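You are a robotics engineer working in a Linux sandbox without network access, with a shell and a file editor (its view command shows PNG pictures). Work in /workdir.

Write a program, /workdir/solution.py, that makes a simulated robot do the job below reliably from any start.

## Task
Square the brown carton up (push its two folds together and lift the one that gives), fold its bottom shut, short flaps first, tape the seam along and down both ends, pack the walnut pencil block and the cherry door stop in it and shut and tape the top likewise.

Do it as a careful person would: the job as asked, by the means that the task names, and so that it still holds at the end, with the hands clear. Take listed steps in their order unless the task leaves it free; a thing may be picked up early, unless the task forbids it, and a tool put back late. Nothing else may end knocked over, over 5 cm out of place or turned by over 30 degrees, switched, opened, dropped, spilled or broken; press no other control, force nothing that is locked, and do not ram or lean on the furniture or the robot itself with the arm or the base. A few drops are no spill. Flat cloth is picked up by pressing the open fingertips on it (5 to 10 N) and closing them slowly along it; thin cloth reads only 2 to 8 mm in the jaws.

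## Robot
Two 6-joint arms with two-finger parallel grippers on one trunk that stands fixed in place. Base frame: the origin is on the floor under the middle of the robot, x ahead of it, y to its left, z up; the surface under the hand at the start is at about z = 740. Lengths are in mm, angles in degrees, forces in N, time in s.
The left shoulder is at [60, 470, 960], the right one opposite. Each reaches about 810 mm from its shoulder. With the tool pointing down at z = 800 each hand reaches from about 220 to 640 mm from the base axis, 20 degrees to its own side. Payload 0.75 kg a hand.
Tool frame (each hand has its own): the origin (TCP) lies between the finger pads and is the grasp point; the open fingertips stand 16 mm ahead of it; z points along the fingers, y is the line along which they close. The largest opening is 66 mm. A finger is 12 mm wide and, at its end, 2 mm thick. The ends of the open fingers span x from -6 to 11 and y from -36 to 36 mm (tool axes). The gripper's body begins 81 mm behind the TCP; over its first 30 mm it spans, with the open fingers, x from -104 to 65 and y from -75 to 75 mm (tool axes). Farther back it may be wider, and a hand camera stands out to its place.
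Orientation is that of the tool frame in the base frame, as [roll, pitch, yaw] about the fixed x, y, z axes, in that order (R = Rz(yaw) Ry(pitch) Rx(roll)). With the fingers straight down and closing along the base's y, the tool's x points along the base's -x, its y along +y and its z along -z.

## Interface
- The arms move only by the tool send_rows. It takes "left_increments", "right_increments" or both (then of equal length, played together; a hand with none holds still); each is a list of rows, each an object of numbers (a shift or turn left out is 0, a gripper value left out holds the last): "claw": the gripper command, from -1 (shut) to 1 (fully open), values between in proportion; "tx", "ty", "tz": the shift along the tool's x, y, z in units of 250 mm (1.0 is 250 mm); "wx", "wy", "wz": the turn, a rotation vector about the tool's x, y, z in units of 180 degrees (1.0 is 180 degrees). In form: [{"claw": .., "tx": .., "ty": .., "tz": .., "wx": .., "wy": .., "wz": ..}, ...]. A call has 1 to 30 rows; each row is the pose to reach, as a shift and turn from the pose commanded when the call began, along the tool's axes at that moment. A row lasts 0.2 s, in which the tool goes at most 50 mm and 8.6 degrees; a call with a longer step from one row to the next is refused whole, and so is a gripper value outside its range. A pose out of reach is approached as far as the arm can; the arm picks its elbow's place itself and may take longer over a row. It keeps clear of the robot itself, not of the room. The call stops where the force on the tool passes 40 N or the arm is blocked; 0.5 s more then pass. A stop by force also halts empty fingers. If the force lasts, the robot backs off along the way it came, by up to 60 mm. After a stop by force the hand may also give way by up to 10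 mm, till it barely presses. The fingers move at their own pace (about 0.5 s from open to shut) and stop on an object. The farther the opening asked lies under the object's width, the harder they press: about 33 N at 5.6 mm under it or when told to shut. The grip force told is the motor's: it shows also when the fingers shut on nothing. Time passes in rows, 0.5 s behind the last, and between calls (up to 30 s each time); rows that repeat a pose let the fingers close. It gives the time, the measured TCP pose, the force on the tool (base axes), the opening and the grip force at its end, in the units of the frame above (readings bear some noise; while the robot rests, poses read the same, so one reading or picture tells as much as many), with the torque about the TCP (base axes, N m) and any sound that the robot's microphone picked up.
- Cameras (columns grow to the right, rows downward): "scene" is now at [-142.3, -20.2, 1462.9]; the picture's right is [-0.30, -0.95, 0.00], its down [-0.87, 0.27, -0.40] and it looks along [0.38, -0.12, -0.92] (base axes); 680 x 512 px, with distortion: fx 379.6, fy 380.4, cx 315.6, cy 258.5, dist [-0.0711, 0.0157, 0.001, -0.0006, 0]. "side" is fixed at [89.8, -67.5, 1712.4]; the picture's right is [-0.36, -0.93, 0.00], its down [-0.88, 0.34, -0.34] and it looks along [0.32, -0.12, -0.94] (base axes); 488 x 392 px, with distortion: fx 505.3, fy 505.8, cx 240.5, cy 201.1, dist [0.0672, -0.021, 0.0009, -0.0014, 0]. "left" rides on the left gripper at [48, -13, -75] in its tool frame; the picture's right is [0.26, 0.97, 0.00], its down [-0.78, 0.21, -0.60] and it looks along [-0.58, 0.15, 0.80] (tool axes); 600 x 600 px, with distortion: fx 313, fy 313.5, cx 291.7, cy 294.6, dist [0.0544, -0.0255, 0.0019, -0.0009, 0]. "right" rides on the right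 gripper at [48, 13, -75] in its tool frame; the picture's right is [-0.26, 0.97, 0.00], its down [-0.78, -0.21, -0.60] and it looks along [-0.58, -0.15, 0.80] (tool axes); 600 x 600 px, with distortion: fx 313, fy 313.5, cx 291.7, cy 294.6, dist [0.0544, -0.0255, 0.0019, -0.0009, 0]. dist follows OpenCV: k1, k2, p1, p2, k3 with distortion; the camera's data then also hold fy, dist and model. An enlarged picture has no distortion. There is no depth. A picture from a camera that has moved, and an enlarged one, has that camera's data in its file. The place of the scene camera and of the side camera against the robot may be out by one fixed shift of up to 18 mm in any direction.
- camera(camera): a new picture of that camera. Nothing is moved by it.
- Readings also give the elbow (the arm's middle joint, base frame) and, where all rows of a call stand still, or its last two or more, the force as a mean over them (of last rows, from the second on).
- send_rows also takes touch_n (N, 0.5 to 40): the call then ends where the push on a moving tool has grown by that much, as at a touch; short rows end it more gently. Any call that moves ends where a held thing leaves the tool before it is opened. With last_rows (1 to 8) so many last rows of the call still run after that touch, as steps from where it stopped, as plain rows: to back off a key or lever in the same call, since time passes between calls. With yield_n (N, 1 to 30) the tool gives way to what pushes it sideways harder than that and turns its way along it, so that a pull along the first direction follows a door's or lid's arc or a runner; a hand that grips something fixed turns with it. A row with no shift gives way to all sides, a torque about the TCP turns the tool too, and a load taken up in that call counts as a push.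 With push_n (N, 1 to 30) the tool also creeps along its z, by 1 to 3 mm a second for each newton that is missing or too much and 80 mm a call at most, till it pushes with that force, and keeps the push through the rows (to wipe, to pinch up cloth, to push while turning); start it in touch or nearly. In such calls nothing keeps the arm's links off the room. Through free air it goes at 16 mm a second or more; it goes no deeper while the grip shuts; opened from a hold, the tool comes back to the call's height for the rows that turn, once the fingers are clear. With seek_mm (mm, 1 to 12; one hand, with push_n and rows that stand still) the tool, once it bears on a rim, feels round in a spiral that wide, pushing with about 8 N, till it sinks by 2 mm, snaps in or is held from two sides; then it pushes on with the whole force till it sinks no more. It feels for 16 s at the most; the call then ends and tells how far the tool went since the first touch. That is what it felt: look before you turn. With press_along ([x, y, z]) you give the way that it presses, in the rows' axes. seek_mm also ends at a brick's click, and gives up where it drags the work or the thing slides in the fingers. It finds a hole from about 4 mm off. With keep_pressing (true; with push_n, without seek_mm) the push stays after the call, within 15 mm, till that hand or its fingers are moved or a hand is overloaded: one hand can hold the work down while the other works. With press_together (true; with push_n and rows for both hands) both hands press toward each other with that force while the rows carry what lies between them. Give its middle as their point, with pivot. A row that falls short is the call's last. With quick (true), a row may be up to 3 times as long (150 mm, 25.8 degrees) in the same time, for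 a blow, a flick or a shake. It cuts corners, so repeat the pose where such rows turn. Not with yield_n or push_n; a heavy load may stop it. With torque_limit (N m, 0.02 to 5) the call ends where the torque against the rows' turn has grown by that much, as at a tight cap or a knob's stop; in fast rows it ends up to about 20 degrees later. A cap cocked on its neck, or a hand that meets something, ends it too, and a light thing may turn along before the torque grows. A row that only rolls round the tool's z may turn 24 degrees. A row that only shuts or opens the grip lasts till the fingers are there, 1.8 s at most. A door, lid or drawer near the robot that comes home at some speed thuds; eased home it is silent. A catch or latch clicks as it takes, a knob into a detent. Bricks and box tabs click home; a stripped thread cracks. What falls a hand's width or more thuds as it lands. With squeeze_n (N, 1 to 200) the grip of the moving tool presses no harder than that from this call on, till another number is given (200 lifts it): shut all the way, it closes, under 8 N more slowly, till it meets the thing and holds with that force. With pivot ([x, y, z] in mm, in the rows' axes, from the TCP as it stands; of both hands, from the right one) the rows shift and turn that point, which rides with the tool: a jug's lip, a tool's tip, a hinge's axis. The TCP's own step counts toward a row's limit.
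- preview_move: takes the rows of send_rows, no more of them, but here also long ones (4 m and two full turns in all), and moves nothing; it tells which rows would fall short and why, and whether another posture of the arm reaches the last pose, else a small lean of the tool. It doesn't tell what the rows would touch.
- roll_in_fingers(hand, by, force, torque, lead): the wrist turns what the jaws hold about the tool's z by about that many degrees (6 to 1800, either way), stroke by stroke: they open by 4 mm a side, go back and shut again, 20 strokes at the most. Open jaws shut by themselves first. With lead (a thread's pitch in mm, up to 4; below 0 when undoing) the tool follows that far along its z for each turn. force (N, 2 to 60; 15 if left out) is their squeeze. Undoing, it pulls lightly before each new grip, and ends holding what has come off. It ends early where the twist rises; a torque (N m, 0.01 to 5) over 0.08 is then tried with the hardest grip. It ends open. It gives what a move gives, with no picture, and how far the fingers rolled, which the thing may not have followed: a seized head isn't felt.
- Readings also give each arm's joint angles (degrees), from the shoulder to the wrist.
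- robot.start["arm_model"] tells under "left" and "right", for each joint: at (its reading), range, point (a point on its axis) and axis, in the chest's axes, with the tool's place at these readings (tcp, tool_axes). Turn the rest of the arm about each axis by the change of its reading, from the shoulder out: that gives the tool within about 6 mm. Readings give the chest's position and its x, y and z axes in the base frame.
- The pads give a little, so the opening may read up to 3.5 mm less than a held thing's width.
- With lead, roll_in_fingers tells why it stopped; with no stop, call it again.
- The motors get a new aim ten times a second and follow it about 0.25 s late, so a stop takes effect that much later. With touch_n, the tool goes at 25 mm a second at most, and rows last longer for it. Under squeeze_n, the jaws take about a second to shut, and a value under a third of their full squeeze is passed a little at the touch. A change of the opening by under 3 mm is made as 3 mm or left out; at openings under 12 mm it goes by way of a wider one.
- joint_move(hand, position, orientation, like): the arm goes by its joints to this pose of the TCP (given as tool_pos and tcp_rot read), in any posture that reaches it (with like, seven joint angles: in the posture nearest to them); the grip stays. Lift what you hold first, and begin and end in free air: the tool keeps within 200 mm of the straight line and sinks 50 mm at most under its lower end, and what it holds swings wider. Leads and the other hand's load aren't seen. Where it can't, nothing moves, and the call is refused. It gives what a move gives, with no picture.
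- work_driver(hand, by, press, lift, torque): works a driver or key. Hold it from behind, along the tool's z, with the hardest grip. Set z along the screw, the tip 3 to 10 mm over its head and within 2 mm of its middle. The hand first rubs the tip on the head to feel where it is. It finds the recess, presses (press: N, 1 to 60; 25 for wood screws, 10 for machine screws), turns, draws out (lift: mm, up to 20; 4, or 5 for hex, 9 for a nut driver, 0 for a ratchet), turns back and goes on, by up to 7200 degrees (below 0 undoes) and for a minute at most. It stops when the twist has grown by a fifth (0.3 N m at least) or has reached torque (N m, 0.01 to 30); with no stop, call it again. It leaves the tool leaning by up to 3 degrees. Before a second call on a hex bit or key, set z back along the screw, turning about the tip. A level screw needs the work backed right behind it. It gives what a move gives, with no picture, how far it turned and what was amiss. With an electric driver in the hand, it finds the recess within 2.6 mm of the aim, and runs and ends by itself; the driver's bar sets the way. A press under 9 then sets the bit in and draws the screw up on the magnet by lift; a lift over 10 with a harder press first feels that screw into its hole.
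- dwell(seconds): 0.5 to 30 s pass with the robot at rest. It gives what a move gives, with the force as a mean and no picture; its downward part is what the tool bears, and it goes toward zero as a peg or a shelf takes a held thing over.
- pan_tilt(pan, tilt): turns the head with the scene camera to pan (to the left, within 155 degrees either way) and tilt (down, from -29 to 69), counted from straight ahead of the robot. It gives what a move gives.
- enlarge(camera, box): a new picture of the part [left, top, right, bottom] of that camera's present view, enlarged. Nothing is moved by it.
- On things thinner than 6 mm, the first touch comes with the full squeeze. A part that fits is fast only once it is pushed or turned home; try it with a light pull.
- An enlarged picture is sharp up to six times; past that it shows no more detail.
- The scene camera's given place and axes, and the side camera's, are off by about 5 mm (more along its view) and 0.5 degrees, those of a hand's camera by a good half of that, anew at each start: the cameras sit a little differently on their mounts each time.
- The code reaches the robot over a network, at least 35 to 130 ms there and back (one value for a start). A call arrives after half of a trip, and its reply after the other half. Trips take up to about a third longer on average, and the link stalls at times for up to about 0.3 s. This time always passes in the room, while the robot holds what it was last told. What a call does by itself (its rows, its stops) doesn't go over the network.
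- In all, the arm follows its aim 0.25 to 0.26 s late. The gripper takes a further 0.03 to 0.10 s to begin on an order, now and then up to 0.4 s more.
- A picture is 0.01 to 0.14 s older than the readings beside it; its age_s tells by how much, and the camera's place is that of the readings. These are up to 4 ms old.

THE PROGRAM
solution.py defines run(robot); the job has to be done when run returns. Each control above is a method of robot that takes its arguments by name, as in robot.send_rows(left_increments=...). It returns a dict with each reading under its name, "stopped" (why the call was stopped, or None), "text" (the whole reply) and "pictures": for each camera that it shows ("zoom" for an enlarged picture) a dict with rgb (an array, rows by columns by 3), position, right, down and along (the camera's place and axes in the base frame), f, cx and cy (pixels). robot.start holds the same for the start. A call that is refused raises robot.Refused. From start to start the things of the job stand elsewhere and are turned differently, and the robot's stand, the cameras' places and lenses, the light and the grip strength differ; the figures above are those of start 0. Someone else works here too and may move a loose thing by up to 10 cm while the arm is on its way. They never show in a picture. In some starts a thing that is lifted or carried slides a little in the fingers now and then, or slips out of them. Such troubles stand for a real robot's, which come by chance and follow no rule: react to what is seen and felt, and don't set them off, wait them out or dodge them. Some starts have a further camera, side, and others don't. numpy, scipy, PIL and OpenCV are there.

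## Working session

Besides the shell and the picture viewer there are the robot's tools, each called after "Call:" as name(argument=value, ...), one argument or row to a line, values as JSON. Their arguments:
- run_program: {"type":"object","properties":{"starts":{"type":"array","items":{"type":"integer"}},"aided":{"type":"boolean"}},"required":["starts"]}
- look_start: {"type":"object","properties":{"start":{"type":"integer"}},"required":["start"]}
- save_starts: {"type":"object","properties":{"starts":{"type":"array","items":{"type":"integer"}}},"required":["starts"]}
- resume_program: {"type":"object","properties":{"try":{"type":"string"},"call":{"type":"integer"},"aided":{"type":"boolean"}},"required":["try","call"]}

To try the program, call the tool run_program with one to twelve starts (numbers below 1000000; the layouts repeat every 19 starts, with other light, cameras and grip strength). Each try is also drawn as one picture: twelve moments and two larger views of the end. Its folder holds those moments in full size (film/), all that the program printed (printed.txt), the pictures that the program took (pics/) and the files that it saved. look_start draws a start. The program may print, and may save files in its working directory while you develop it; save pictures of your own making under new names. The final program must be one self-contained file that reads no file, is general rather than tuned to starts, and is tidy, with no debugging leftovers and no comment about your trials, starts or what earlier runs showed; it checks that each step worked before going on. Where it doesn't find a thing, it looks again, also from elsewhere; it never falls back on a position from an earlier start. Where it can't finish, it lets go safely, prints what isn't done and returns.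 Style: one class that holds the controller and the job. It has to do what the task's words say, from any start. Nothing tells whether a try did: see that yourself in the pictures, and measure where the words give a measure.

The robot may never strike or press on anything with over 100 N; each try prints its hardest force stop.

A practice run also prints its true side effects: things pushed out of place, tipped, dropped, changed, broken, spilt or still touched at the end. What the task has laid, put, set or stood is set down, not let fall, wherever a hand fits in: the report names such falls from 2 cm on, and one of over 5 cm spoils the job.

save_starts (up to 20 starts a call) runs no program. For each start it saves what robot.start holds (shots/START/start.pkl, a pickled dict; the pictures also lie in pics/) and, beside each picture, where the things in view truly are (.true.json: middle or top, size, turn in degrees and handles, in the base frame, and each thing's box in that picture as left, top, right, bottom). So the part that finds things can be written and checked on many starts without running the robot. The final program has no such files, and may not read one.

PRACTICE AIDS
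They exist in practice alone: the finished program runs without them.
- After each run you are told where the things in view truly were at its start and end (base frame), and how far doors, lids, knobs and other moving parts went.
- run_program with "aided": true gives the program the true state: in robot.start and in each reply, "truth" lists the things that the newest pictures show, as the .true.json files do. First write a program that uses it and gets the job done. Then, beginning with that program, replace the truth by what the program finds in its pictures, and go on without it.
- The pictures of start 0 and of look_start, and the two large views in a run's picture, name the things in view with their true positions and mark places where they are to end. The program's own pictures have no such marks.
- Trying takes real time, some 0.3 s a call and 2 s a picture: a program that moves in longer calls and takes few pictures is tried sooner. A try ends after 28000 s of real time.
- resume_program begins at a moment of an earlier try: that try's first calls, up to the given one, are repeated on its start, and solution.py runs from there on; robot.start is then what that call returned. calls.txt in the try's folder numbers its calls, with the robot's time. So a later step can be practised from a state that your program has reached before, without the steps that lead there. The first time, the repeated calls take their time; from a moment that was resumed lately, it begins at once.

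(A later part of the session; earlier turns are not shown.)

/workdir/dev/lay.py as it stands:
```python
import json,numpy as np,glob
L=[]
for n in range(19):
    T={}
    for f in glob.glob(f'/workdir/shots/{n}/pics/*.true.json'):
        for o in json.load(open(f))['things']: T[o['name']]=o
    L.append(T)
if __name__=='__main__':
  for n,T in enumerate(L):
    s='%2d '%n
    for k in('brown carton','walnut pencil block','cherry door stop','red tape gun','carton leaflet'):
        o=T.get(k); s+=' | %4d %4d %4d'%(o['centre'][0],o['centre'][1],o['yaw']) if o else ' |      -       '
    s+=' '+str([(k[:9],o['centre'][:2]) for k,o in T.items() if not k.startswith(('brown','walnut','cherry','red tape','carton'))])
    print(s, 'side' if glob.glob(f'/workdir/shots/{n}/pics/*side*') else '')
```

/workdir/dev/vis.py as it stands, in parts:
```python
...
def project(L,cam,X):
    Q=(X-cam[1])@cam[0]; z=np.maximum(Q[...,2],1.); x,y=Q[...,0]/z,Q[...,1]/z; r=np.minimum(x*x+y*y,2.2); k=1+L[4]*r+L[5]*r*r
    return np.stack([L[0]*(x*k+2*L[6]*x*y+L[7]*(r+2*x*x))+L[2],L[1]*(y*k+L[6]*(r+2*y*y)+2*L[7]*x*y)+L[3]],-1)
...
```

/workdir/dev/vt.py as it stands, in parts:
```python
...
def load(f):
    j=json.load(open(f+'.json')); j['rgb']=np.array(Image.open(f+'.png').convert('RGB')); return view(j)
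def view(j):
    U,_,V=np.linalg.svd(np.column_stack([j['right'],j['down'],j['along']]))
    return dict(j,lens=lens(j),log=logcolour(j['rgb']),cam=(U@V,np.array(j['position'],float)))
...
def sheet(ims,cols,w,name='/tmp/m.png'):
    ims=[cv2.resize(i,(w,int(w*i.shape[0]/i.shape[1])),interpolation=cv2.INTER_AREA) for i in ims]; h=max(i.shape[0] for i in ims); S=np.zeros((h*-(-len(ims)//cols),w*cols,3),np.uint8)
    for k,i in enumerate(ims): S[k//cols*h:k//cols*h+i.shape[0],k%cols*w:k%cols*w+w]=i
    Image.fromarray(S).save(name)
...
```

```bash
cd /workdir/dev; for f in e11 e14 e16 e20 e22 e24 e32 e40 e42 e43 a5 a6 a7; do echo "## $f"; cat $f.py; done; cat mk.sh dry.py
```

```text
## e11
def run(robot):
    d=Dev(robot)
    d.note(d.robot.pan_tilt(pan=-8,tilt=55))
    def cf():
        c=np.array(d.truth['brown carton']['centre']); a=math.radians(d.truth['brown carton']['yaw']); u=np.array([math.cos(a),math.sin(a),0]); c[2]=0
        w=np.array([-u[1],u[0],0]); return (lambda s,t,z:c+(s-105)*u+t*w+z*UP),u,math.degrees(a)
    W=lambda:d.truth['brown carton left wall']['now'] if d.r['text'] else 90
    P,u,hd=cf(); RL=ori(-70,62); RR=ori(70,62); oL=oR=(11,0,16)
    d.mv2(tcp(P(40,0,830),RL,oL),tcp(P(260,0,830),RR,oR),claw=-1)
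    d.go2(tcp(P(40,0,760),RL,oL),tcp(P(260,0,762),RR,oR),v=20); d.go2(tcp(P(40,0,746),RL,oL),tcp(P(260,0,750),RR,oR),v=8); d.show('press')
    d.go2(tcp([410,20-40,746],RL,oL),tcp([410,20-260,750],RR,oR),v=8); d.show('drag')
    d.go2(d.cmd['left'][0]+70*UP,d.cmd['right'][0]+70*UP); d.walls()
    P,u,hd=cf(); off={'left':(2.5,0,16),'right':(2.5,0,16)}
    RL=ori(hd+10,58,-90); RR=ori(hd+180-20,56); oL=oR=(2.5,0,16)
    d.mv2(tcp(P(-16,0,820),RL,oL),tcp(P(378,0,820),RR,oR)); d.show('',q=True)
    d.go2(tcp(P(-16,0,762),RL,oL),tcp(P(378,0,766),RR,oR),v=20)
    zl=floor(d,'left',P(-16,0,0),RL,oL); zr=floor(d,'right',P(378,0,0),RR,oR,z0=757); print('floor',zl,zr)
    tipz=lambda h:d.tip(h)[2]
    for dzl,dzr in ((1,1),(1,3),(3,0)):
        P,u,hd=cf()
        d.go2(tcp(P(-14,0,765),RL,oL),tcp(P(378,0,769),RR,oR),v=10)
        want={'left':zl+dzl+.5,'right':zr+dzr+.5}; z={h:v+3 for h,v in want.items()}
        for i in range(3):
            d.go2(tcp(P(-12,0,z['left']),RL,oL),tcp(P(376,0,z['right']),RR,oR),v=5)
            for h in z: z[h]-=0.8*(tipz(h)-want[h])
        print('heights',tipz('left')-zl,tipz('right')-zr)
        q={h:joints(d.r,h) for h in z}
        L0=tcp(P(-2,0,z['left']),RL,oL); R0=tcp(P(367,0,z['right']),RR,oR)
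        d.go2(L0,R0,v=3)
        def step(F,lift):
            dirn=unit(360*u+lift*UP)
            d.go2(give('left',L0[0],RL,F*dirn,q['left']),give('right',R0[0]+lift*UP,RR,-F*dirn,q['right']),v=3)
            print(F,lift,'z',round(tipz('left')-zl,1),round(tipz('right')-zr,1),'gap',round(np.linalg.norm(d.pose('left')[0]-d.pose('right')[0])),d.r['left_ft_force'],d.r['right_ft_force'],W())
        for F,lift in((12,0),(18,15),(24,22),(26,35)):
            step(F,lift)
            if d.r['stopped']: return
        if W()>6: break
        step(12,0); step(0,0); d.walls()
    else: return
    def Cp(th,r=150):
        a=math.radians(th); return R0[0]+(r*math.cos(a)-150)*u+(r*math.sin(a)-5)*UP
    for th,F in ((25,15),(38,9),(52,5),(66,2)):
        d.go2(give('left',*L0,F*u,q['left']),give('right',Cp(th)+[0,0,6],RR,-F*u,q['right']),v=8); d.walls(th)
        if W()<th-15: return
    d.v.update(L0=L0,R0=R0,u=u); d.save('s66')
    RL2=ori(hd+10,42,-90)
    d.go2(tcp(d.cmd['left'][0]+RL@oL,RL2,oL),(Cp(80,145)+[0,0,6],RR),v=8); d.walls(80)
    d.go('left',d.cmd['left'][0]+[0,0,12],d.cmd['left'][0]+[-10,150,110]); d.walls('free')
    for th in (90,100,110,120,135):
        d.go('right',Cp(th,142)+[0,0,4],v=8); d.walls(th)
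    d.pic('scene','over'); d.save('over')
    d.go('right',*[Cp(t,142)+[0,-8,10] for t in (120,105,90,75,60)],v=8); d.walls('rel')
    d.go('right',d.cmd['right'][0]+[0,-50,60]); d.walls('rel')
    d.pic('scene','e'); d.save('e')
## e14
def run(robot):
    d=Dev(robot); d.pic('scene'); L0,R0,u=d.v['L0'],d.v['R0'],d.v['u']; RR=R0[1]
    def Cp(th,r=150):
        a=math.radians(th); return R0[0]+(r*math.cos(a)-150)*u+(r*math.sin(a)-5)*UP
    d.go('right',*[Cp(t)+[0,0,6] for t in (55,45,35,25,15)],v=8); d.go('right',d.cmd['right'][0]+25*u,d.cmd['right'][0]+25*u+70*UP); d.walls('rel')
    P,u,hd=cframe(d); th0=ang(d,'left wall')
    R=ori(hd+180-28,45,-90); W=50; up=(2.5,W/2*np.sign(R[2,1]),16)
    def V(th,dz,back=0):
        a=math.radians(th); s=210+150*math.cos(a)-31-(min(35,35/math.tan(a)) if th<=90 else 35/math.tan(a))+back
        return tcp(P(s,8,749+147*math.sin(a)+dz),R,up)
    d.mv('right',V(th0,60,50),claw=claw(W)); d.go('right',V(th0,12,50),V(th0,12,10),v=10); d.show('',q=True); d.walls()
    d.go('right',*[V(t,12) for t in (35,45,55)],v=8); d.walls(55); d.zoom('scene',P(200,0,820),110,'a')
    RL=ori(hd+10,48,-90); oL=(2.5,0,16)
    d.go('left',tcp(L0[0]+L0[1]@oL+[0,0,1],RL,oL))
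    for t in (70,80,90):
        d.go('right',V(t,12),v=8); d.walls(t)
    d.show()
    for dz in (6,2,-2,-6,-10,-14):
        d.go('right',V(90,dz),v=8); print(dz,d.r['right_ft_force'],ang(d,'left wall'))
        if d.r['right_ft_force'][2]>7: break
    d.zoom('scene',P(200,0,820),110,'b'); d.save('v90')
    d.go('left',d.cmd['left'][0]-u*12+UP*8,d.cmd['left'][0]-u*80+UP*110,d.cmd['left'][0]-u*200+UP*160); d.walls('free')
    for t in (100,110,120,130,140):
        d.go('right',V(t,dz+min(6,(t-90)*.3)),v=8); d.walls(t)
        if ang(d,'left wall')<80: return
    d.show('',['right']); d.save('v140'); d.zoom('scene',P(100,0,820),110,'c')
    for t,e in ((125,8),(110,10),(95,14),(80,25)):
        d.go('right',V(t,dz+e,e),v=8); d.walls(t)
    d.go('right',d.cmd['right'][0]+u*40+UP*40); d.walls('rel'); d.note(d.robot.dwell(seconds=20)); d.pic('scene','d'); d.walls(); d.save('e')
## e16
def run(robot):
    d=Dev(robot)
    d.mv('left',tcp([330,200,1000],ori(-70,45))); d.sync('left'); d.show()
    standup(d,'bottom',(410,-130),866); d.save('stand'); d.pic('scene','a')
    d.mv('right',tcp([400,-330,1050],ori(90,45)))
    shortflaps(d,'bottom',912.5,(20,45,90,120,135,150)); d.pic('scene','b'); d.save('short')
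## e20
def run(robot):
    d=Dev(robot); d.go('right',d.cmd['right'][0]+UP*30); S=sides(d); pinchfold(d,'right',*S['S2'],54); d.save('pre2')
    d.go('right',d.cmd['right'][0]+[0,-90,30]); S=sides(d); K={'left':S['S1'],'right':S['S2']}
    def at(h,phi,gap=0):
        H,n=K[h]; return pushpose(H,n,phi,np.interp(phi,[80,130],[58,48]),gap,ori(hd(-n),np.interp(phi,[70,125],[40,58])))
    d.mv2(at('left',20,80),at('right',20,80),claw=claw(30),br=[(at('left',f),at('right',f)) for f in(20,60,90,125)]); d.go2(at('left',20,20),at('right',20,20),v=15)
    e={h:d.pose(h)[0]-d.cmd[h][0] for h in SH}; print(e)
    def sweep(ph): d.play(**{h:[(p-e[h],R) for f in ph for p,R in[at(h,f)]] for h in SH})
    last=10
    for top,back in((50,50),(75,75),(100,55),(115,65),(130,75)):
        sweep(np.arange(last,top+1,5)); look(d); d.walls('bent %d'%top); print(d.r['left_ft_force'],d.r['right_ft_force'],*[d.pose(h)[0]-d.cmd[h][0]-e[h] for h in SH])
        if abs(ang(d,'left wall')-90)>25: raise RuntimeError('collapsed')
        last=back
        if back<top: sweep(np.arange(top,last-1,-5)); look(d); d.walls('rest')
    d.go2(d.cmd['left'][0]+[0,90,70],d.cmd['right'][0]+[0,-90,70]); d.zoom('scene',S['O']+UP*900,90,'sh'); d.walls(); d.save('shorts')
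## e22
def run(robot):
    d=Dev(robot); P,u,w=seam(d); RL=ori(hd(-u)-8,45); oL=(-6,0,16); RV=frame(-UP,x=w); oV=(2.5,0,16)
    def S1(phi,gap=0):
        s,z=arc(38,phi,105,3.4+gap,-3.5); return tcp(P(s,0,z),RL,oL)
    V=lambda s,z:tcp(P(s,-25,z),RV,oV)
    d.mv('right',V(-14,110),claw=1); d.mv('left',S1(60,90),claw=-1,br=max((1,-1),key=lambda b:rate('left',[S1(60,90),S1(100)],b)))
    d.go2(S1(60,20),V(-14,65),v=15); eL=settle(d,'left',S1(60,20)); eR=settle(d,'right',V(-14,65))
    L=lambda q:(q[0]+eL,q[1]); Q=lambda q:(q[0]+eR,q[1])
    d.go2(L(S1(85)),Q(V(-14,35)),v=6); d.go2(L(S1(110)),Q(V(-8,12)),v=6); rep(d,'S1')
    d.go('right',Q(V(-2,-8)),Q(V(0,-18)),v=6); rep(d,'hold'); d.zoom('scene',P(0,0,0),90,'a')
    d.go('left',L(S1(60,30)),v=15); rep(d,'left off'); d.save('hold')
    def A(phi,gap=0,r=62):
        t,z=arc(r,phi,75,3.4+gap); return tcp(P(62,t+2,z),RL,oL)
    d.go('left',tcp(P(135,40,70),RL,oL),tcp(P(135,105,62),RL,oL),A(0,30),v=20); eL=settle(d,'left',A(0,30)); d.go('left',L(A(0)),v=8); last=0
    for top in(20,45,70,90,100):
        d.go('left',*[L(A(f,0,np.interp(f,[45,90],[62,52]))) for f in np.linspace(last,top,6)],v=8); last=top; rep(d,'A%d'%top)
        if top==45: d.zoom('scene',P(0,0,0),90,'b')
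        if top>40 and max(ang(d,'back bottom flap'),ang(d,'front bottom flap'))<12: return
    d.go('left',d.cmd['left'][0]-UP*4); d.go('right',Q(V(0,100)),v=15); rep(d,'out'); d.zoom('scene',P(0,0,0),90,'c'); d.save('A')
    RB=ori(hd(w),48)
    def B(phi,gap=0,r=62):
        t,z=arc(r,phi,75,3.4+gap); return tcp(P(0,-t,z),RB,oL)
    d.go('right',d.cmd['right'][0]-w*80+UP*10); d.mv('right',B(20,70),claw=-1); d.go('right',B(0,25),v=15); eR=settle(d,'right',B(0,25)); d.go('right',Q(B(0)),v=8); last=0
    for top in(20,45,70,90,100):
        d.go('right',*[Q(B(f,0,np.interp(f,[45,90],[62,45]))) for f in np.linspace(last,top,6)],v=8); last=top; rep(d,'B%d'%top)
    d.zoom('scene',P(0,0,0),90,'d'); d.save('B')
## e24
def run(robot):
    d=Dev(robot); P,u,w=seam(d); RL=ori(hd(-u)-8,45); oL=(-6,0,16); g=math.radians(30)
    def A(phi,back=0):
        D,N=flapdirs(w,phi); z=-u*math.cos(g)-D*math.sin(g)
        return tcp(P(72,75,0)+38*D+1.7*N-z*back,frame(z,x=-D),(2.5,0,16))
    print('rate',[rate('left',[A(0,70),A(0),A(35),A(70),A(35,70)],b) for b in(1,-1)],d.br('left'))
    br=max((1,-1),key=lambda b:rate('left',[A(0,70),A(0),A(35),A(70),A(35,70)],b))
    d.go('left',tcp(P(150,10,80),RL,oL)); d.mv('left',A(0,75),claw=claw(50),br=br); e=settle(d,'left',A(0,75)); L=lambda q:(q[0]+e,q[1])
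    d.go('left',L(A(0)),v=12); d.zoom('scene',P(0,0,0),90,'a'); d.grip('left',-1,n=4); d.show('pinch',['left']); last=0
    for top in(25,50,72):
        d.play(left=[L(A(f)) for f in np.linspace(last,top,8)]); last=top; rep(d,'A%d'%top)
    d.zoom('scene',P(0,0,0),90,'b')
    d.go('right',d.cmd['right'][0]+UP*120-w*10,v=20); rep(d,'out')
    d.play(left=[L(A(f)) for f in np.linspace(72,40,8)]); d.grip('left',claw(24)); d.go('left',L(A(40,75)),v=15); rep(d,'free'); d.save('A')
    P,u,w=seam(d); RB=ori(hd(w),48); RL=ori(hd(-u)-25,45)
    def F(sg,phi,gap=0):
        t,z=arc(np.interp(phi,[45,90],[62,48]),phi,75,3.4+gap); return tcp(P(45 if sg>0 else 25,sg*t,z),RL if sg>0 else RB,(11,0,16))
    d.go('left',tcp(P(120,90,95),RL,oL),claw=-1); d.go('right',d.cmd['right'][0]-w*90)
    d.mv2(F(1,35,40),F(-1,20,70),claw=-1); d.go2(F(1,35,20),F(-1,0,20),v=15); e={'left':settle(d,'left',F(1,35,20)),'right':settle(d,'right',F(-1,0,20))}
    L=lambda q:(q[0]+e['left'],q[1]); Q=lambda q:(q[0]+e['right'],q[1]); d.go2(L(F(1,35)),Q(F(-1,0)),v=8); la,lb=35,0
    for a,b in((60,25),(85,50),(100,75),(105,95),(105,105)):
        d.play(left=[L(F(1,f)) for f in np.linspace(la,a,6)],right=[Q(F(-1,f)) for f in np.linspace(lb,b,6)]); la,lb=a,b; rep(d,'AB%d'%b)
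        if d.r['stopped']: return
    d.zoom('scene',P(0,0,0),90,'c'); d.save('AB')
## e32
def run(robot):
    d=Dev(robot); d.note(d.robot.pan_tilt(pan=-20,tilt=55)); P,u,w=seam(d); oL=(11,0,16); RL=ori(hd(-u),45)
    d.go('right',d.cmd['right'][0]-UP*4,v=5)
    d.go('left',d.cmd['left'][0]+UP*50+w*25,d.cmd['left'][0]+UP*100+w*20,v=12); rep(d,'off')
    d.go('left',tcp(P(70,0,85),RL,oL),claw=1); e=settle(d,'left',d.cmd['left']); d.go('left',tcp(P(70,0,-22)+e,RL,oL),v=8); rep(d,'held'); d.pic('left','a')
    d.go('right',d.cmd['right'][0]+UP*65-w*20,v=8); d.go('right',d.cmd['right'][0]-w*130); rep(d,'off'); d.save('held')
    if min(ang(d,'front bottom flap'),ang(d,'back bottom flap'))<88: return
    takegun(d); P,u,w=seam(d)
    q=gunat(d,P(-170,-130,30),0,u); jgo(d,'right',ik('right',*q,br=-1),6); gunrep(d,'up',P,u,w); Gun(d).fit(); d.go('right',gunat(d,P(-150,0,10),0,u),gunat(d,P(-145,0,-35),0,u),v=15); gunrep(d,'at',P,u,w); d.save('wall')
    G=lambda s,z,al=0:gunat(d,P(s,0,z),al,u); R=lambda t:gunrep(d,t,P,u,w)
    for s in(-118,-106): d.go('right',G(s,-35),v=4); R(s)
    for z in(-15,5): d.go('right',G(-107,z),v=5); R(z)
    d.go('right',G(-107,14,3),G(-102,17,6),G(-95,14,10),v=4); R('edge')
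    for s in(-60,-10,30): d.go('right',G(s,9,10),v=6); R(s)
    d.zoom('side',P(-50,0,0),70,'b'); d.save('mid')
## e40
def run(robot):
    d=Dev(robot); todo=268-191
    d.go2(d.cmd['left'][0]+UP*30,d.cmd['right'][0]+UP*30)
    for i in range(3):
        todo-=swivel(d,(380,-140),todo,872)
        if abs(todo)<8: break
    d.go('right',d.cmd['right'][0]+[0,-100,30]); d.save('turned')
    look(d); O,B=box(d); O=O*[1,1,0]; u=unit(B[:,0]*[1,1,0]); u=u if u[1]<0 else -u; w=np.cross(UP,u); P=lambda s,t,h:O+s*u+t*w+(916+h)*UP
    RL=ori(hd(u)+12,45); d.mv('left',tcp(P(-75,0,70),RL,(11,0,16)),claw=1); d.go('left',tcp(P(-75,0,25),RL,(11,0,16)),v=15); e=settle(d,'left',d.cmd['left']); d.go('left',tcp(P(-75,0,-10)+e,RL,(11,0,16)),v=8); press(d,20,['left']); rep(d,'held')
    inline(d); q=gunat(d,P(-20,0,75),25,u); print(ik('right',*q)); d.mv('right',gunat(d,P(130,0,80),25,u)); d.go('right',q); d.pic('right','a'); d.pic('left','b'); d.pic('scene','c'); roller(d,P,u,w,'at'); d.save('inline')
## e42
def run(robot):
    d=Dev(robot); look(d); O,B=box(d); O=O*[1,1,0]; u=unit(B[:,0]*[1,1,0]); u=u if u[1]<0 else -u; w=np.cross(UP,u); P=lambda s,t,h:O+s*u+t*w+(916+h)*UP
    d.v.update(O=O,u=u); d.v.pop('heard','')
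    o=np.zeros(3); G=lambda s,z,al:gunat(d,P(s+o[0],o[1],z+o[2]),al,u); R=lambda t=None:roller(d,P,u,w,t)
    F=lambda:np.array([u,w,UP])@d.r['right_ft_force']
    def tilt():
        p,Rm=d.pose('right'); g=gunpose(d,Rm@d.v['Rt'])[1]; return np.degrees([g[:,2]@u,g[2,2]])
    for z in(58,46,36):
        d.go('right',G(-30,z,20),v=6); Y=R('air'); Gun(d).fit()
    for z in(24,14,6,-2,-10):
        d.go('right',G(-30,z,20),v=4); Y=R(z)
        if Y[2]<16: o[1]+=np.clip(tilt()[1]*3,-6,6)
        if abs(tilt()[1])>12: raise RuntimeError('tipped')
        if F()[2]>4 and Y[2]<16: break
    for s in(-5,25,60,90,104):
        d.go('right',G(s,z,20),v=6); Y=R(s); o[1]+=np.clip(tilt()[1]*3,-6,6); z-=np.clip(4-F()[2],-3,3)
        if abs(tilt()[1])>12: raise RuntimeError('tipped')
    d.zoom('side',P(20,0,0),70,'a'); d.pic('left','b'); d.v['o']=o.copy(); d.v['z']=z; d.save('end')
    d.go('right',G(120,z+6,20),G(134,4,20),v=4); Y=R('off')
    d.go('right',G(136,4,40),G(138,4,60),G(140,4,88),v=10,w=3); Y=R('tilted')
    for s in(138,134): Gun(d).fit(); o[:]=0; d.go('right',G(s,-6,88),v=5); R('set')
    d.zoom('side',P(80,0,0),50,'c'); d.v['o']=o.copy(); d.save('set')
    for s in(120,110,100,90):
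        d.go('right',G(s,-6,88),v=5); Y=R(s)
        if abs(tilt()[0])>12: raise RuntimeError('tipped')
        if F()[0]>7: break
    for z in(-25,-42,-60): d.go('right',G(s,z,88),v=5); Y=R(z)
    d.zoom('side',P(80,0,0),50,'d'); d.v['o']=o.copy(); d.save('down')
    for s in(125,160,200,240):
        d.go('right',G(s,-60,88),v=8,w=2.5); got='snap' in d.v.get('heard',''); R(s)
        if got: break
    d.pic('right','e'); d.zoom('scene',P(80,0,0),70,'f'); rep(d,'end'); d.save('away')
## e43
def run(robot):
    d=Dev(robot); rng=np.random.default_rng(int(abs(robot.start['left_tool_pos'][0])*10)); LOG=[]
    d.note(d.robot.pan_tilt(pan=-12,tilt=52))
    def ok(h,rows):
        for p,R in rows:
            q=ik(h,p,R,br=d.br(h))
            if q is None or margin(h,q)<5: return False
            Q=hand_pts(h,p,R,66)
            if Q[:,2].min()<835 or plate(Q)<25 or Q[:,0].max()>560 or Q[:,0].min()<120: return False
        return True
    def log(h,tag,rows):
        LOG.append(dict(h=h,tag=tag,path=[ik(h,p,R,br=d.br(h)) for p,R in rows],q=joints(d.r,h),F=d.r[h+'_ft_force'],M=d.r[h+'_moment'],pose=d.pose(h),stop=d.r['stopped']))
    park={'left':tcp([330,330,1000],ori(-40,70)),'right':tcp([330,-600,1000],ori(0,85))}
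    d.mv('left',park['left']); d.mv('right',park['right']); d.pic('scene','scene0')
    C=np.array(d.truth['brown carton']['centre'])+rot(UP,d.truth['brown carton']['yaw'])@[75,0,5]; d.zoom('scene',C,130,'scene1')
    for h in SH:
        n=0
        for i in range(4000):
            T=C+[rng.uniform(-50,40),rng.uniform(-90,150 if h=='right' else 220),0]
            R=ori(rng.uniform(-120,-40) if h=='left' else rng.uniform(-30,150),rng.uniform(28,90),rng.choice([0,0,0,90,-90,180])+rng.normal()*12)
            b=(T-R[:,2]*rng.uniform(130,260),R)
            if not ok(h,[b]): continue
            rows=d.jrows(h,b)
            if not ok(h,rows): continue
            a=d.cmd[h]; d.mv(h,b,claw=1); log(h,'big',[a]+rows); d.pic(h,'%s%02d'%(h,n)); LOG[-1]['pic']='%s%02d'%(h,n)
            for k in range(3):
                a=d.cmd[h]; b=(a[0]+rng.normal(size=3)*rng.choice([4,10,25]),Rot.from_rotvec(rng.normal(size=3)*rng.choice([0,.03,.1])).as_matrix()@a[1]); rows=d.line(a,b,v=rng.choice([6,15,30]))
                if not ok(h,rows): continue
                d.play(**{h:rows}); log(h,'small',[a]+rows)
            if n%2==0: d.pic(h,'%s%02db'%(h,n)); LOG[-1]['pic']='%s%02db'%(h,n)
            n+=1
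            if n==22: break
        d.go(h,d.cmd[h][0]+UP*30) if ok(h,[(d.cmd[h][0]+UP*30,d.cmd[h][1])]) else None
        d.jm(h,*park[h])
    d.grip('left',-1); d.pic('left','lshut'); d.grip('right',-1); d.pic('right','rshut')
    pickle.dump(LOG,open('cal.pkl','wb')); print(len(LOG))
## a5
exec(open('/workdir/dev/vt.py').read())
np.set_printoptions(precision=2)
OUT=pickle.load(open('/tmp/a4.pkl','rb'))
def design(h,e,terms):
    P,R,J,pt=fk(h,e['q']); cp=e['cam'][1]; ax=J[3:]; Jc=np.vstack([np.cross(ax.T,cp-pt).T*math.pi/180,ax]); cols=[]; pr=[]
    tau=gravity(h,e['q'])
    if 'o' in terms: cols.append(Jc); pr+=[3]*6
    if 'm' in terms: cols.append(np.block([[R,0*R],[0*R,R]])); pr+=[3]*3+[.4]*3
    if 'g' in terms: cols.append(Jc[:,1:5]*tau[1:5]); pr+=[.5,.5,3,3]
    if 's' in terms: cols.append(Jc[:,3:]*np.tanh(tau[3:]/.05)); pr+=[1]*3
    if 'b' in terms: cols.append(Jc*e['z']); pr+=[1]*6
    if 'w' in terms: cols.append(np.vstack([np.eye(3),np.zeros((3,3))])); pr+=[3]*3
    return np.hstack(cols),np.array(pr,float)
def gravity(h,q):
    P,R,J,pt=fk(h,q); S,E,W=pt[0],pt[2],pt[3]; tau=np.zeros(6)
    for X,m,n in(((S+E)/2,.8,2),((E+W)/2,.8,3),(W+R[:,2]*60-R[:,0]*15,.8,6)):
        for j in range(n): tau[j]+=np.cross((X-pt[j])/1000,[0,0,-9.81*m])@J[3:,j]
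    return tau
if __name__=='__main__':
  for (run,h),E in OUT.items():
    E=[e for e in E if e['share']>.6 and e['hits']>50]; print(run,h,len(E))
    for terms in('o','omw','omgw','omgsw','omgbw'):
        A=[design(h,e,terms)[0] for e in E]; pr=design(h,E[0],terms)[1]; Ws=[np.linalg.inv(e['cov']+np.diag([1,1,1,.04,.04,.04])) for e in E]; k=np.ones(len(E))
        for it in range(5):
            c=np.linalg.solve(sum(kk*a.T@w@a for a,w,kk in zip(A,Ws,k))+np.diag(pr**-2),sum(kk*a.T@w@e['x'] for a,w,e,kk in zip(A,Ws,E,k)))
            res=np.array([e['x']-a@c for a,e in zip(A,E)]); chi=np.array([r@w@r for r,w in zip(res,Ws)]); k=1/(1+chi/12)
        print(' ',terms,'chi',round(np.median(chi),1),'mad',np.median(np.abs(res),0)*1.48,c if terms in('omgbw','o') else '')
## a6
exec(open('/workdir/dev/vt.py').read())
np.set_printoptions(precision=2)
src=open('a5.py').read(); exec(src[src.index('def gravity'):src.index('if __name__')])
OUT=pickle.load(open('/tmp/a4.pkl','rb'))
def camof(h,v,c):
    P,R,_,_=fk(h,v['q']+c[:6]+np.r_[0,c[15:19]*v['tau'][1:5],0]); return R@spin(c[12:15])@v['Rc'],P+c[6:9]+R@(v['pc']+c[9:12])
PR=np.array([1,1,1,3,3,3,6,6,6,3,3,3,.4,.4,.4,.1,.1,1,1])
RES={}
for run,c,yaw in(('059_start3',[434,-149],-112),('059_start15',[445,-130],-90)):
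  for h in SH:
    V=[]
    for e in OUT[run,h]:
        v=load(f'../runs/{run}/'+e['pic']); p,R=e['pose']; v['q']=ik(h,p,R,e['q']); v['Rc']=R.T@v['cam'][0]; v['pc']=R.T@(v['cam'][1]-p); v['q']=e['q'] if v['q'] is None else v['q']; v['tau']=gravity(h,v['q']); V.append(v)
    if run[-1]=='3': print(np.mean([v['pc'] for v in V],0),np.std([v['pc'] for v in V],0)); np.set_printoptions(precision=4); print(np.mean([v['Rc'] for v in V],0)); np.set_printoptions(precision=2)
    def build(x,v):
        R,O=flat(c,yaw,2+x[19]); return plates(R,O,2+x[19],np.zeros(8)),camof(h,v,x)
    sk=lambda x,i,P:skip(np.zeros(8))(i,P); t=time.time()
    r=fit(V[::4],PLATES,build,np.zeros(20),np.diag(np.r_[PR,.2]),skip=sk,wide=3)
    r2=fit(V,PLATES,build,r['x'],np.diag(np.r_[PR,.2]),skip=sk,wide=0); print(run,h,round(r['share'],2),round(r2['share'],2),round(time.time()-t),'\n',r['x'],'\n',r2['x'])
    def tip(x,v): P,R,_,_=fk(h,v['q']+x[:6]+np.r_[0,x[15:19]*v['tau'][1:5],0]); return P+x[6:9]+R@x[9:12]
    D=np.array([tip(r['x'],v)-tip(r2['x'],v) for v in V]); print(' subset-all',np.abs(D).mean(0),np.abs(D).max(0),'err size',np.array([tip(r2['x'],v)-fk(h,v['q'])[0] for v in V]).std(0))
    poses=build(r2['x'],V[0])[0]
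    for p in r2['probes']:
        B,P,T=outline(PLATES,poses,build(r2['x'],p['view'])[1][1],lambda i,P:sk(0,i,P)); uv=project(p['view']['lens'],build(r2['x'],p['view'])[1],place(poses,B,P)); g,own=profile(p,10); S=g*own; off=S.argmax(1)-10
        for i in range(len(off)):
            k=np.linalg.norm(uv-p['uv'][i],axis=1).argmin()
            if S[i].max()>.04 and p['scale'][i]>1.2: RES.setdefault((int(B[k]),'x%+d'%np.sign(P[k,0]) if abs(T[k,1])>.9 else 'end','%+d'%np.sign(P[k,2])),[]).append(off[i]/p['scale'][i])
for k in sorted(RES):
    if len(RES[k])>60: print(k,len(RES[k]),np.percentile(RES[k],[25,50,75]))
## a7
exec(open('/workdir/dev/vt.py').read())
np.set_printoptions(precision=2)
def dark(c): return ramp(c[...,0],4.9,4.5)*ramp(np.abs(c[...,1])+np.abs(c[...,2]),.6,.4)
V=[]
for n in range(19):
    r=pickle.load(open(f'/workdir/shots/{n}/start.pkl','rb'))
    for h in SH:
        v=view(r['pictures'][h]); p,R=np.array(r[h+'_tool_pos']),rpy2R(r[h+'_tcp_rot']); v['Rc']=R.T@v['cam'][0]; v['pc']=R.T@(v['cam'][1]-p); v['w']=r[h+'_gripper_width']; v['h']=h; V.append(v)
print(np.mean([np.abs(v['pc']) for v in V],0),np.std([np.abs(v['pc']) for v in V],0),np.std([v['f'] for v in V]))
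def run(x0,x1,a,b,c,t=1.,show=False):
    L=30; T=lambda d:L*math.tan(math.radians(d)); Z=UP*1000
    F=[solid([[x,s*y,16] for x in(x0,x1) for y in(0,t)]+[[x,s*y,16-L] for x in(x0-T(a),x1+T(b)) for y in(0,t+T(c))],step=1.5) for s in(1,-1)]; out=[]; ims=[]
    for v in V:
        build=lambda x,v:([(np.eye(3),Z+[0,s*v['w']/2,0]) for s in(1,-1)],(spin(x[3:])@v['Rc'],Z+v['pc']+x[:3]))
        r=fit([v],F,build,np.zeros(6),np.diag([4,4,4,.3,.3,.3]),like=dark,skip=lambda x,i,P:P[:,2]<16.1-L,wide=1); out.append(np.r_[r['x'][:3],r['share'],np.sqrt(np.diag(r['cov'])[:3])])
        if show and len(ims)<4: ims.append(draw(r,0,2)[280:800,120:1120])
    out=np.array(out); print(x0,x1,a,b,c,t,'mean',np.median(out,0),'sd',out.std(0)[:4])
    if show: sheet(ims,2,900)
run(-6,6,22,8,23,show=True)
for k in((-6,6,18,8,23),(-6,6,26,8,23),(-6,6,22,4,23),(-6,6,22,12,23),(-6,6,22,8,19),(-6,6,22,8,27),(-6,4,22,8,23),(-6,6,22,8,23,2)): run(*k)
#!/bin/bash
# mk.sh eN.py [state.pkl]
cd /workdir/dev; cat core.py "$1" > ../solution.py
if [ -n "$2" ]; then echo "STATE='$(base64 -w0 /workdir/runs/$2.pkl)'" >> ../solution.py; fi
python3 -c "import ast;ast.parse(open('/workdir/solution.py').read())"
"""dry.py [start]: run solution.py against a perfect kinematic robot"""
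import sys,os,pickle,json,runpy,base64,tempfile
import numpy as np
os.chdir(tempfile.mkdtemp())
M=runpy.run_path('/workdir/solution.py'); G=M['run'].__globals__
n=int(sys.argv[1]) if len(sys.argv)>1 else 15
class Fake:
    class Refused(Exception): pass
    def __init__(s):
        s.r=pickle.load(open(f'/workdir/shots/{n}/start.pkl','rb')); s.pics=s.r['pictures']
        s.r['truth']=json.load(open(f'/workdir/shots/{n}/pics/000_scene.true.json'))['things']
        s.p={h:(np.array(s.r[h+'_tool_pos']),G['rpy2R'](s.r[h+'_tcp_rot'])) for h in('left','right')}
        if G.get('STATE'):
            st=pickle.loads(base64.b64decode(G['STATE'])); s.p=dict(st['cmd']); s.r.update(st.get('r',{})); s.r['truth']=list(st['truth'].values())
        s.b={h:1 if s.r[h+'_joint angles'][5]>0 else -1 for h in s.p}
        s.start=s.rep()
    def rep(s,**k):
        r=dict(s.r,stopped=None,text='',**k)
        for h,(p,R) in s.p.items():
            r[h+'_tool_pos']=list(p); r[h+'_tcp_rot']=list(G['R2rpy'](R)); q=G['ik'](h,p,R,br=s.b[h]); r[h+'_joint angles']=list(np.insert(q,2,0))
            r[h+'_ft_force']=[0,0,float(max(0,3*(741-(p+16*R[:,2])[2])))]
        return r
    def send_rows(s,**a):
        for h in s.p:
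            rows=a.get(h+'_increments')
            if rows:
                w=rows[-1]; p,R=s.p[h]
                s.p[h]=(p+R@np.array([w['tx'],w['ty'],w['tz']])*250,R@G['Rot'].from_rotvec(np.array([w['wx'],w['wy'],w['wz']])*np.pi).as_matrix())
        return s.rep()
    def joint_move(s,hand,position,orientation,like=None,**k):
        if like: s.b[hand]=1 if like[5]>0 else -1
        s.p[hand]=(np.array(position),G['rpy2R'](orientation)); return s.rep()
    def camera(s,camera): return s.rep(pictures={camera:s.pics[camera]})
    def enlarge(s,camera,box): return s.rep(pictures={'zoom':s.pics[camera]})
    def __getattr__(s,k): return lambda **a:s.rep()
import io,contextlib
o=io.StringIO()
try:
    with contextlib.redirect_stdout(o): M['run'](Fake())
    print('dry ok'); print(''.join(l for l in o.getvalue().splitlines(True) if len(sys.argv)>2 and any(k in l for k in sys.argv[2:])))
except Exception as e:
    import traceback; print(o.getvalue()[-400:]); print(''.join(traceback.format_exc().splitlines(True)[-9:]))
```

View /workdir/start0/pics/000_scene.png

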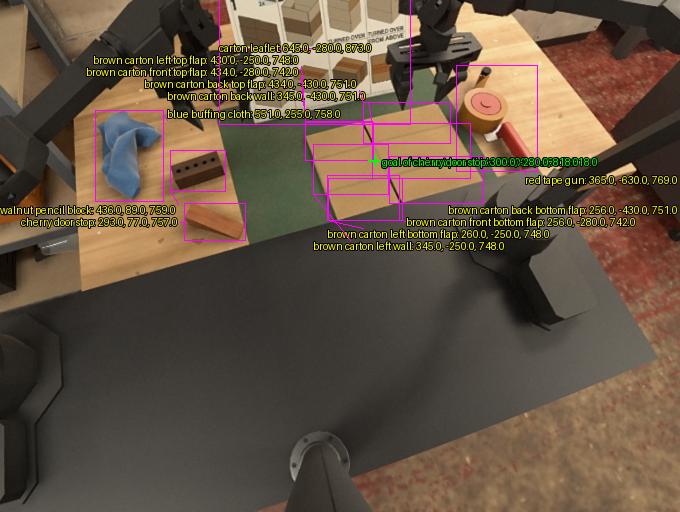

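```bash
cd /workdir/dev; python3 lay.py; ls ../shots; ls ../runs | tail -30; ls ../runs/059_start15 | head -80 | tr '\n' ' '; python3 -c "
import json;j=json.load(open('/workdir/shots/15/pics/000_scene.true.json'))
for t in j['things']: print(t)"
```

```text
 0  |  345 -280  -90 |  436   89   95 |  293   77 -125 |  365 -630    0 |  645 -280  -90 [('blue buff', [551.0, 255.0])] side
 1  |  377 -370  -54 |  551   74  132 |  350   52  126 |  491 -648  -12 |  760 -299  -89 [('blue buff', [651.0, 255.0])] side
 2  |  369 -103  -67 |  475  256  136 |  298  239  174 |  395 -408  -20 |      -        [('blue buff', [601.0, 455.0])] side
 3  |  434 -149 -112 |  444  143 -122 |  318  141  -94 |  437 -577   21 |  702 -127 -106 [] side
 4  |  391 -243  -88 |  467   45  -92 |  304  158 -165 |  415 -580    0 |  695 -230  -90 [('blue buff', [601.0, 305.0]), ('touch-up ', [663.0, 708.0])] side
 5  |      -        |  469  221  -94 |  339  231   16 |      -        |  702  -95  -93 [('blue buff', [601.0, 405.0])] side
 6  |  383 -276  -82 |  554  -10 -149 |  387  123   87 |  436 -621    5 |      -        [] side
 7  |  461 -126 -114 |  488  200   41 |  315  141 -133 |      -        |  704 -151 -101 [] side
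 8  |  433 -178  -96 |  540  187  -60 |  377  154  -57 |      -        |      -        [] side
 9  |  478   -9 -113 |  533  277   61 |  430  298  -73 |      -        |      -        [('blue buff', [701.0, 455.0])] side
10  |  396 -148  -96 |  483  112   60 |  347  109   14 |  428 -499   -1 |  714 -190  -99 [('blue buff', [601.0, 355.0])] side
11  |  343 -165  -82 |  503  279  158 |  378  283  -92 |      -        |      -        [] side
12  |  418 -196  -77 |  548   84  -54 |  403   97  -24 |  493 -542   20 |      -        [] side
13  |  426  -46  -87 |  554  272    1 |  388  235  -28 |  457 -419   -5 |  750  -56  -98 [] side
14  |  345 -130  -90 |  415  200  -90 |  293  263  162 |  365 -480    0 |  645 -130  -90 [('blue buff', [551.0, 405.0])] side
15  |  445 -130  -90 |  553  168  -99 |  381  168   78 |  465 -480    0 |  745 -130  -90 [] side
16  |      -        |  579   45   11 |  408   71  -91 |      -        |      -        [] side
17  |  473 -161  -96 |  560  239   33 |  387  183 -175 |  446 -501  -15 |  760 -169  -87 [] side
18  |  405 -165  -94 |  480  151  -35 |  310   54  175 |  415 -580    0 |  695 -230  -90 [('blue buff', [601.0, 305.0])] side
0
1
10
11
12
13
14
15
16
17
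18
2
3
4
5
6
7
8
9
031_start15
032_start15
033_start15
034_start15
035_start15
036_start15
037_start15
038_start15
039_start15
040_start15
041_start15
042_start15
043_start15
044_start15
045_start15
046_start15
047_start15
048_start15
049_start15
050_start15
051_start6
052_start6
053_start15
054_start15
055_start15
056_start15
057_start15
058_start15
059_start15
059_start3
cal.pkl calls.txt film film.png left00.json left00.png left00b.json left00b.png left01.json left01.png left02.json left02.png left02b.json left02b.png left03.json left03.png left04.json left04.png left04b.json left04b.png left05.json left05.png left06.json left06.png left06b.json left06b.png left07.json left07.png left08.json left08.png left08b.json left08b.png left09.json left09.png left10.json left10.png left10b.json left10b.png left11.json left11.png left12.json left12.png left12b.json left12b.png left13.json left13.png left14.json left14.png left14b.json left14b.png left15.json left15.png left16.json left16.png left16b.json left16b.png left17.json left17.png left18.json left18.png left18b.json left18b.png left19.json left19.png left20.json left20.png left20b.json left20b.png left21.json left21.png log.jsonl lshut.json lshut.png pics printed.txt right00.json right00.png right00b.json right00b.png right01.json {'name': 'brown carton', 'centre': [445.0, -130.0, 742.0], 'size': [210.0, 101.0, 4.0], 'yaw': -90.0, 'tilt': 0, 'foot_top_z': [740.0, 743.0]}
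{'name': 'walnut pencil block', 'centre': [553.0, 168.0, 759.0], 'size': [110.0, 44.0, 38.0], 'yaw': -99.0, 'tilt': 0, 'foot_top_z': [740.0, 778.0], 'box': [273, 253, 317, 279]}
{'name': 'brown carton inside', 'top': [400.0, -130.0, 818.0], 'size': [198.0, 138.0], 'yaw': -90.0}
{'name': 'cherry door stop', 'centre': [381.0, 168.0, 757.0], 'size': [120.0, 38.0, 34.0], 'yaw': 78.0, 'tilt': 0, 'foot_top_z': [740.0, 774.0], 'box': [257, 307, 307, 334]}
{'name': 'brown carton left bottom flap', 'centre': [360.0, -100.0, 748.0], 'handles': [[330.0, -124.0, 749.0]], 'moves': 'turns', 'axis': [0.0, -1.0, 0.03], 'pivot': [398.0, -100.0, 748.0], 'now': 0.0, 'shut_open': [90.0, 0.0], 'box': [360, 323, 423, 359]}
{'name': 'brown carton front bottom flap', 'centre': [356.0, -130.0, 742.0], 'handles': [[326.0, -96.0, 742.0]], 'moves': 'turns', 'axis': [0.0, 1.0, 0.0], 'pivot': [394.0, -130.0, 742.0], 'now': 0.0, 'shut_open': [90.0, 0.0], 'box': [360, 330, 449, 366]}
{'name': 'brown carton left wall', 'centre': [445.0, -100.0, 748.0], 'moves': 'turns', 'axis': [-1.0, 0.0, 0.0], 'pivot': [445.0, -175.0, 749.0], 'now': 2.0, 'shut_open': [90.0, 0.0], 'box': [360, 293, 423, 331]}
{'name': 'brown carton back bottom flap', 'centre': [356.0, -280.0, 751.0], 'handles': [[326.0, -314.0, 751.0]], 'moves': 'turns', 'axis': [0.0, -1.0, 0.0], 'pivot': [394.0, -280.0, 751.0], 'now': 0.0, 'shut_open': [90.0, 0.0], 'box': [423, 330, 518, 373]}
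{'name': 'brown carton back wall', 'centre': [445.0, -280.0, 751.0], 'moves': 'turns', 'axis': [-1.0, 0.0, 0.0], 'pivot': [445.0, -385.0, 749.0], 'now': 178.0, 'shut_open': [90.0, 0.0], 'box': [420, 297, 512, 345]}
{'name': 'brown carton right bottom flap', 'centre': [360.0, -310.0, 744.0], 'handles': [[330.0, -286.0, 744.0]], 'moves': 'turns', 'axis': [0.0, 1.0, -0.03], 'pivot': [398.0, -310.0, 744.0], 'now': -0.0, 'shut_open': [90.0, 0.0]}
{'name': 'brown carton left top flap', 'centre': [530.0, -100.0, 748.0], 'handles': [[560.0, -100.0, 748.0]], 'moves': 'turns', 'axis': [0.0, 1.0, -0.03], 'pivot': [492.0, -100.0, 748.0], 'now': 0.0, 'shut_open': [90.0, 0.0], 'box': [364, 272, 420, 299]}
{'name': 'brown carton front top flap', 'centre': [534.0, -130.0, 742.0], 'handles': [[564.0, -130.0, 742.0]], 'moves': 'turns', 'axis': [0.0, -1.0, 0.0], 'pivot': [496.0, -130.0, 742.0], 'now': 0.0, 'shut_open': [90.0, 0.0], 'box': [364, 274, 422, 298]}
{'name': 'brown carton right wall', 'centre': [445.0, -310.0, 744.0], 'moves': 'turns', 'axis': [-1.0, 0.0, 0.0], 'pivot': [445.0, -235.0, 743.0], 'now': 2.0, 'shut_open': [90.0, 0.0]}
{'name': 'brown carton back top flap', 'centre': [534.0, -280.0, 751.0], 'handles': [[564.0, -280.0, 751.0]], 'moves': 'turns', 'axis': [0.0, 1.0, 0.0], 'pivot': [496.0, -280.0, 751.0], 'now': 0.0, 'shut_open': [90.0, 0.0], 'box': [421, 276, 502, 308]}
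{'name': 'red tape gun', 'centre': [465.0, -480.0, 769.0], 'size': [307.0, 125.0, 58.0], 'yaw': 0.0, 'tilt': 0, 'foot_top_z': [740.0, 798.0], 'handles': [[371.0, -497.0, 769.0]], 'box': [512, 268, 582, 382]}
{'name': 'carton leaflet', 'centre': [745.0, -130.0, 873.0], 'size': [420.0, 193.0, 265.0], 'yaw': -90.0, 'tilt': 0, 'foot_top_z': [740.0, 1005.0], 'box': [331, 142, 499, 260]}
```

```bash
cd /workdir/dev; cat > b1.py <<'E'
exec(open('/workdir/dev/vt.py').read())
ims=[]
for n in range(19):
    r=pickle.load(open(f'/workdir/shots/{n}/start.pkl','rb')); v=view(r['pictures']['scene'])
    X,Y=np.meshgrid(np.arange(850,180,-2.5),np.arange(500,-800,-2.5),indexing='ij'); uv=project(v['lens'],v['cam'],np.dstack([X,Y,X*0+750])).astype(np.float32)
    ims.append(cv2.remap(v['rgb'],uv[...,0],uv[...,1],cv2.INTER_LINEAR))
sheet(ims,4,480)
E
python3 b1.py; ls ../runs/056_start15/pics | head -12; ls ../runs/056_start15/pics | wc -l; du -sh ../runs; df -h /workdir | tail -1
```

```text
494_side.json
494_side.png
496_scene.json
496_scene.png
497_side.json
497_side.png
501_scene.json
501_scene.png
502_side.json
502_side.png
504_scene.json
504_scene.png
78
1021M	../runs
/dev/vda        252G  2.8G   79G   4% /
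```

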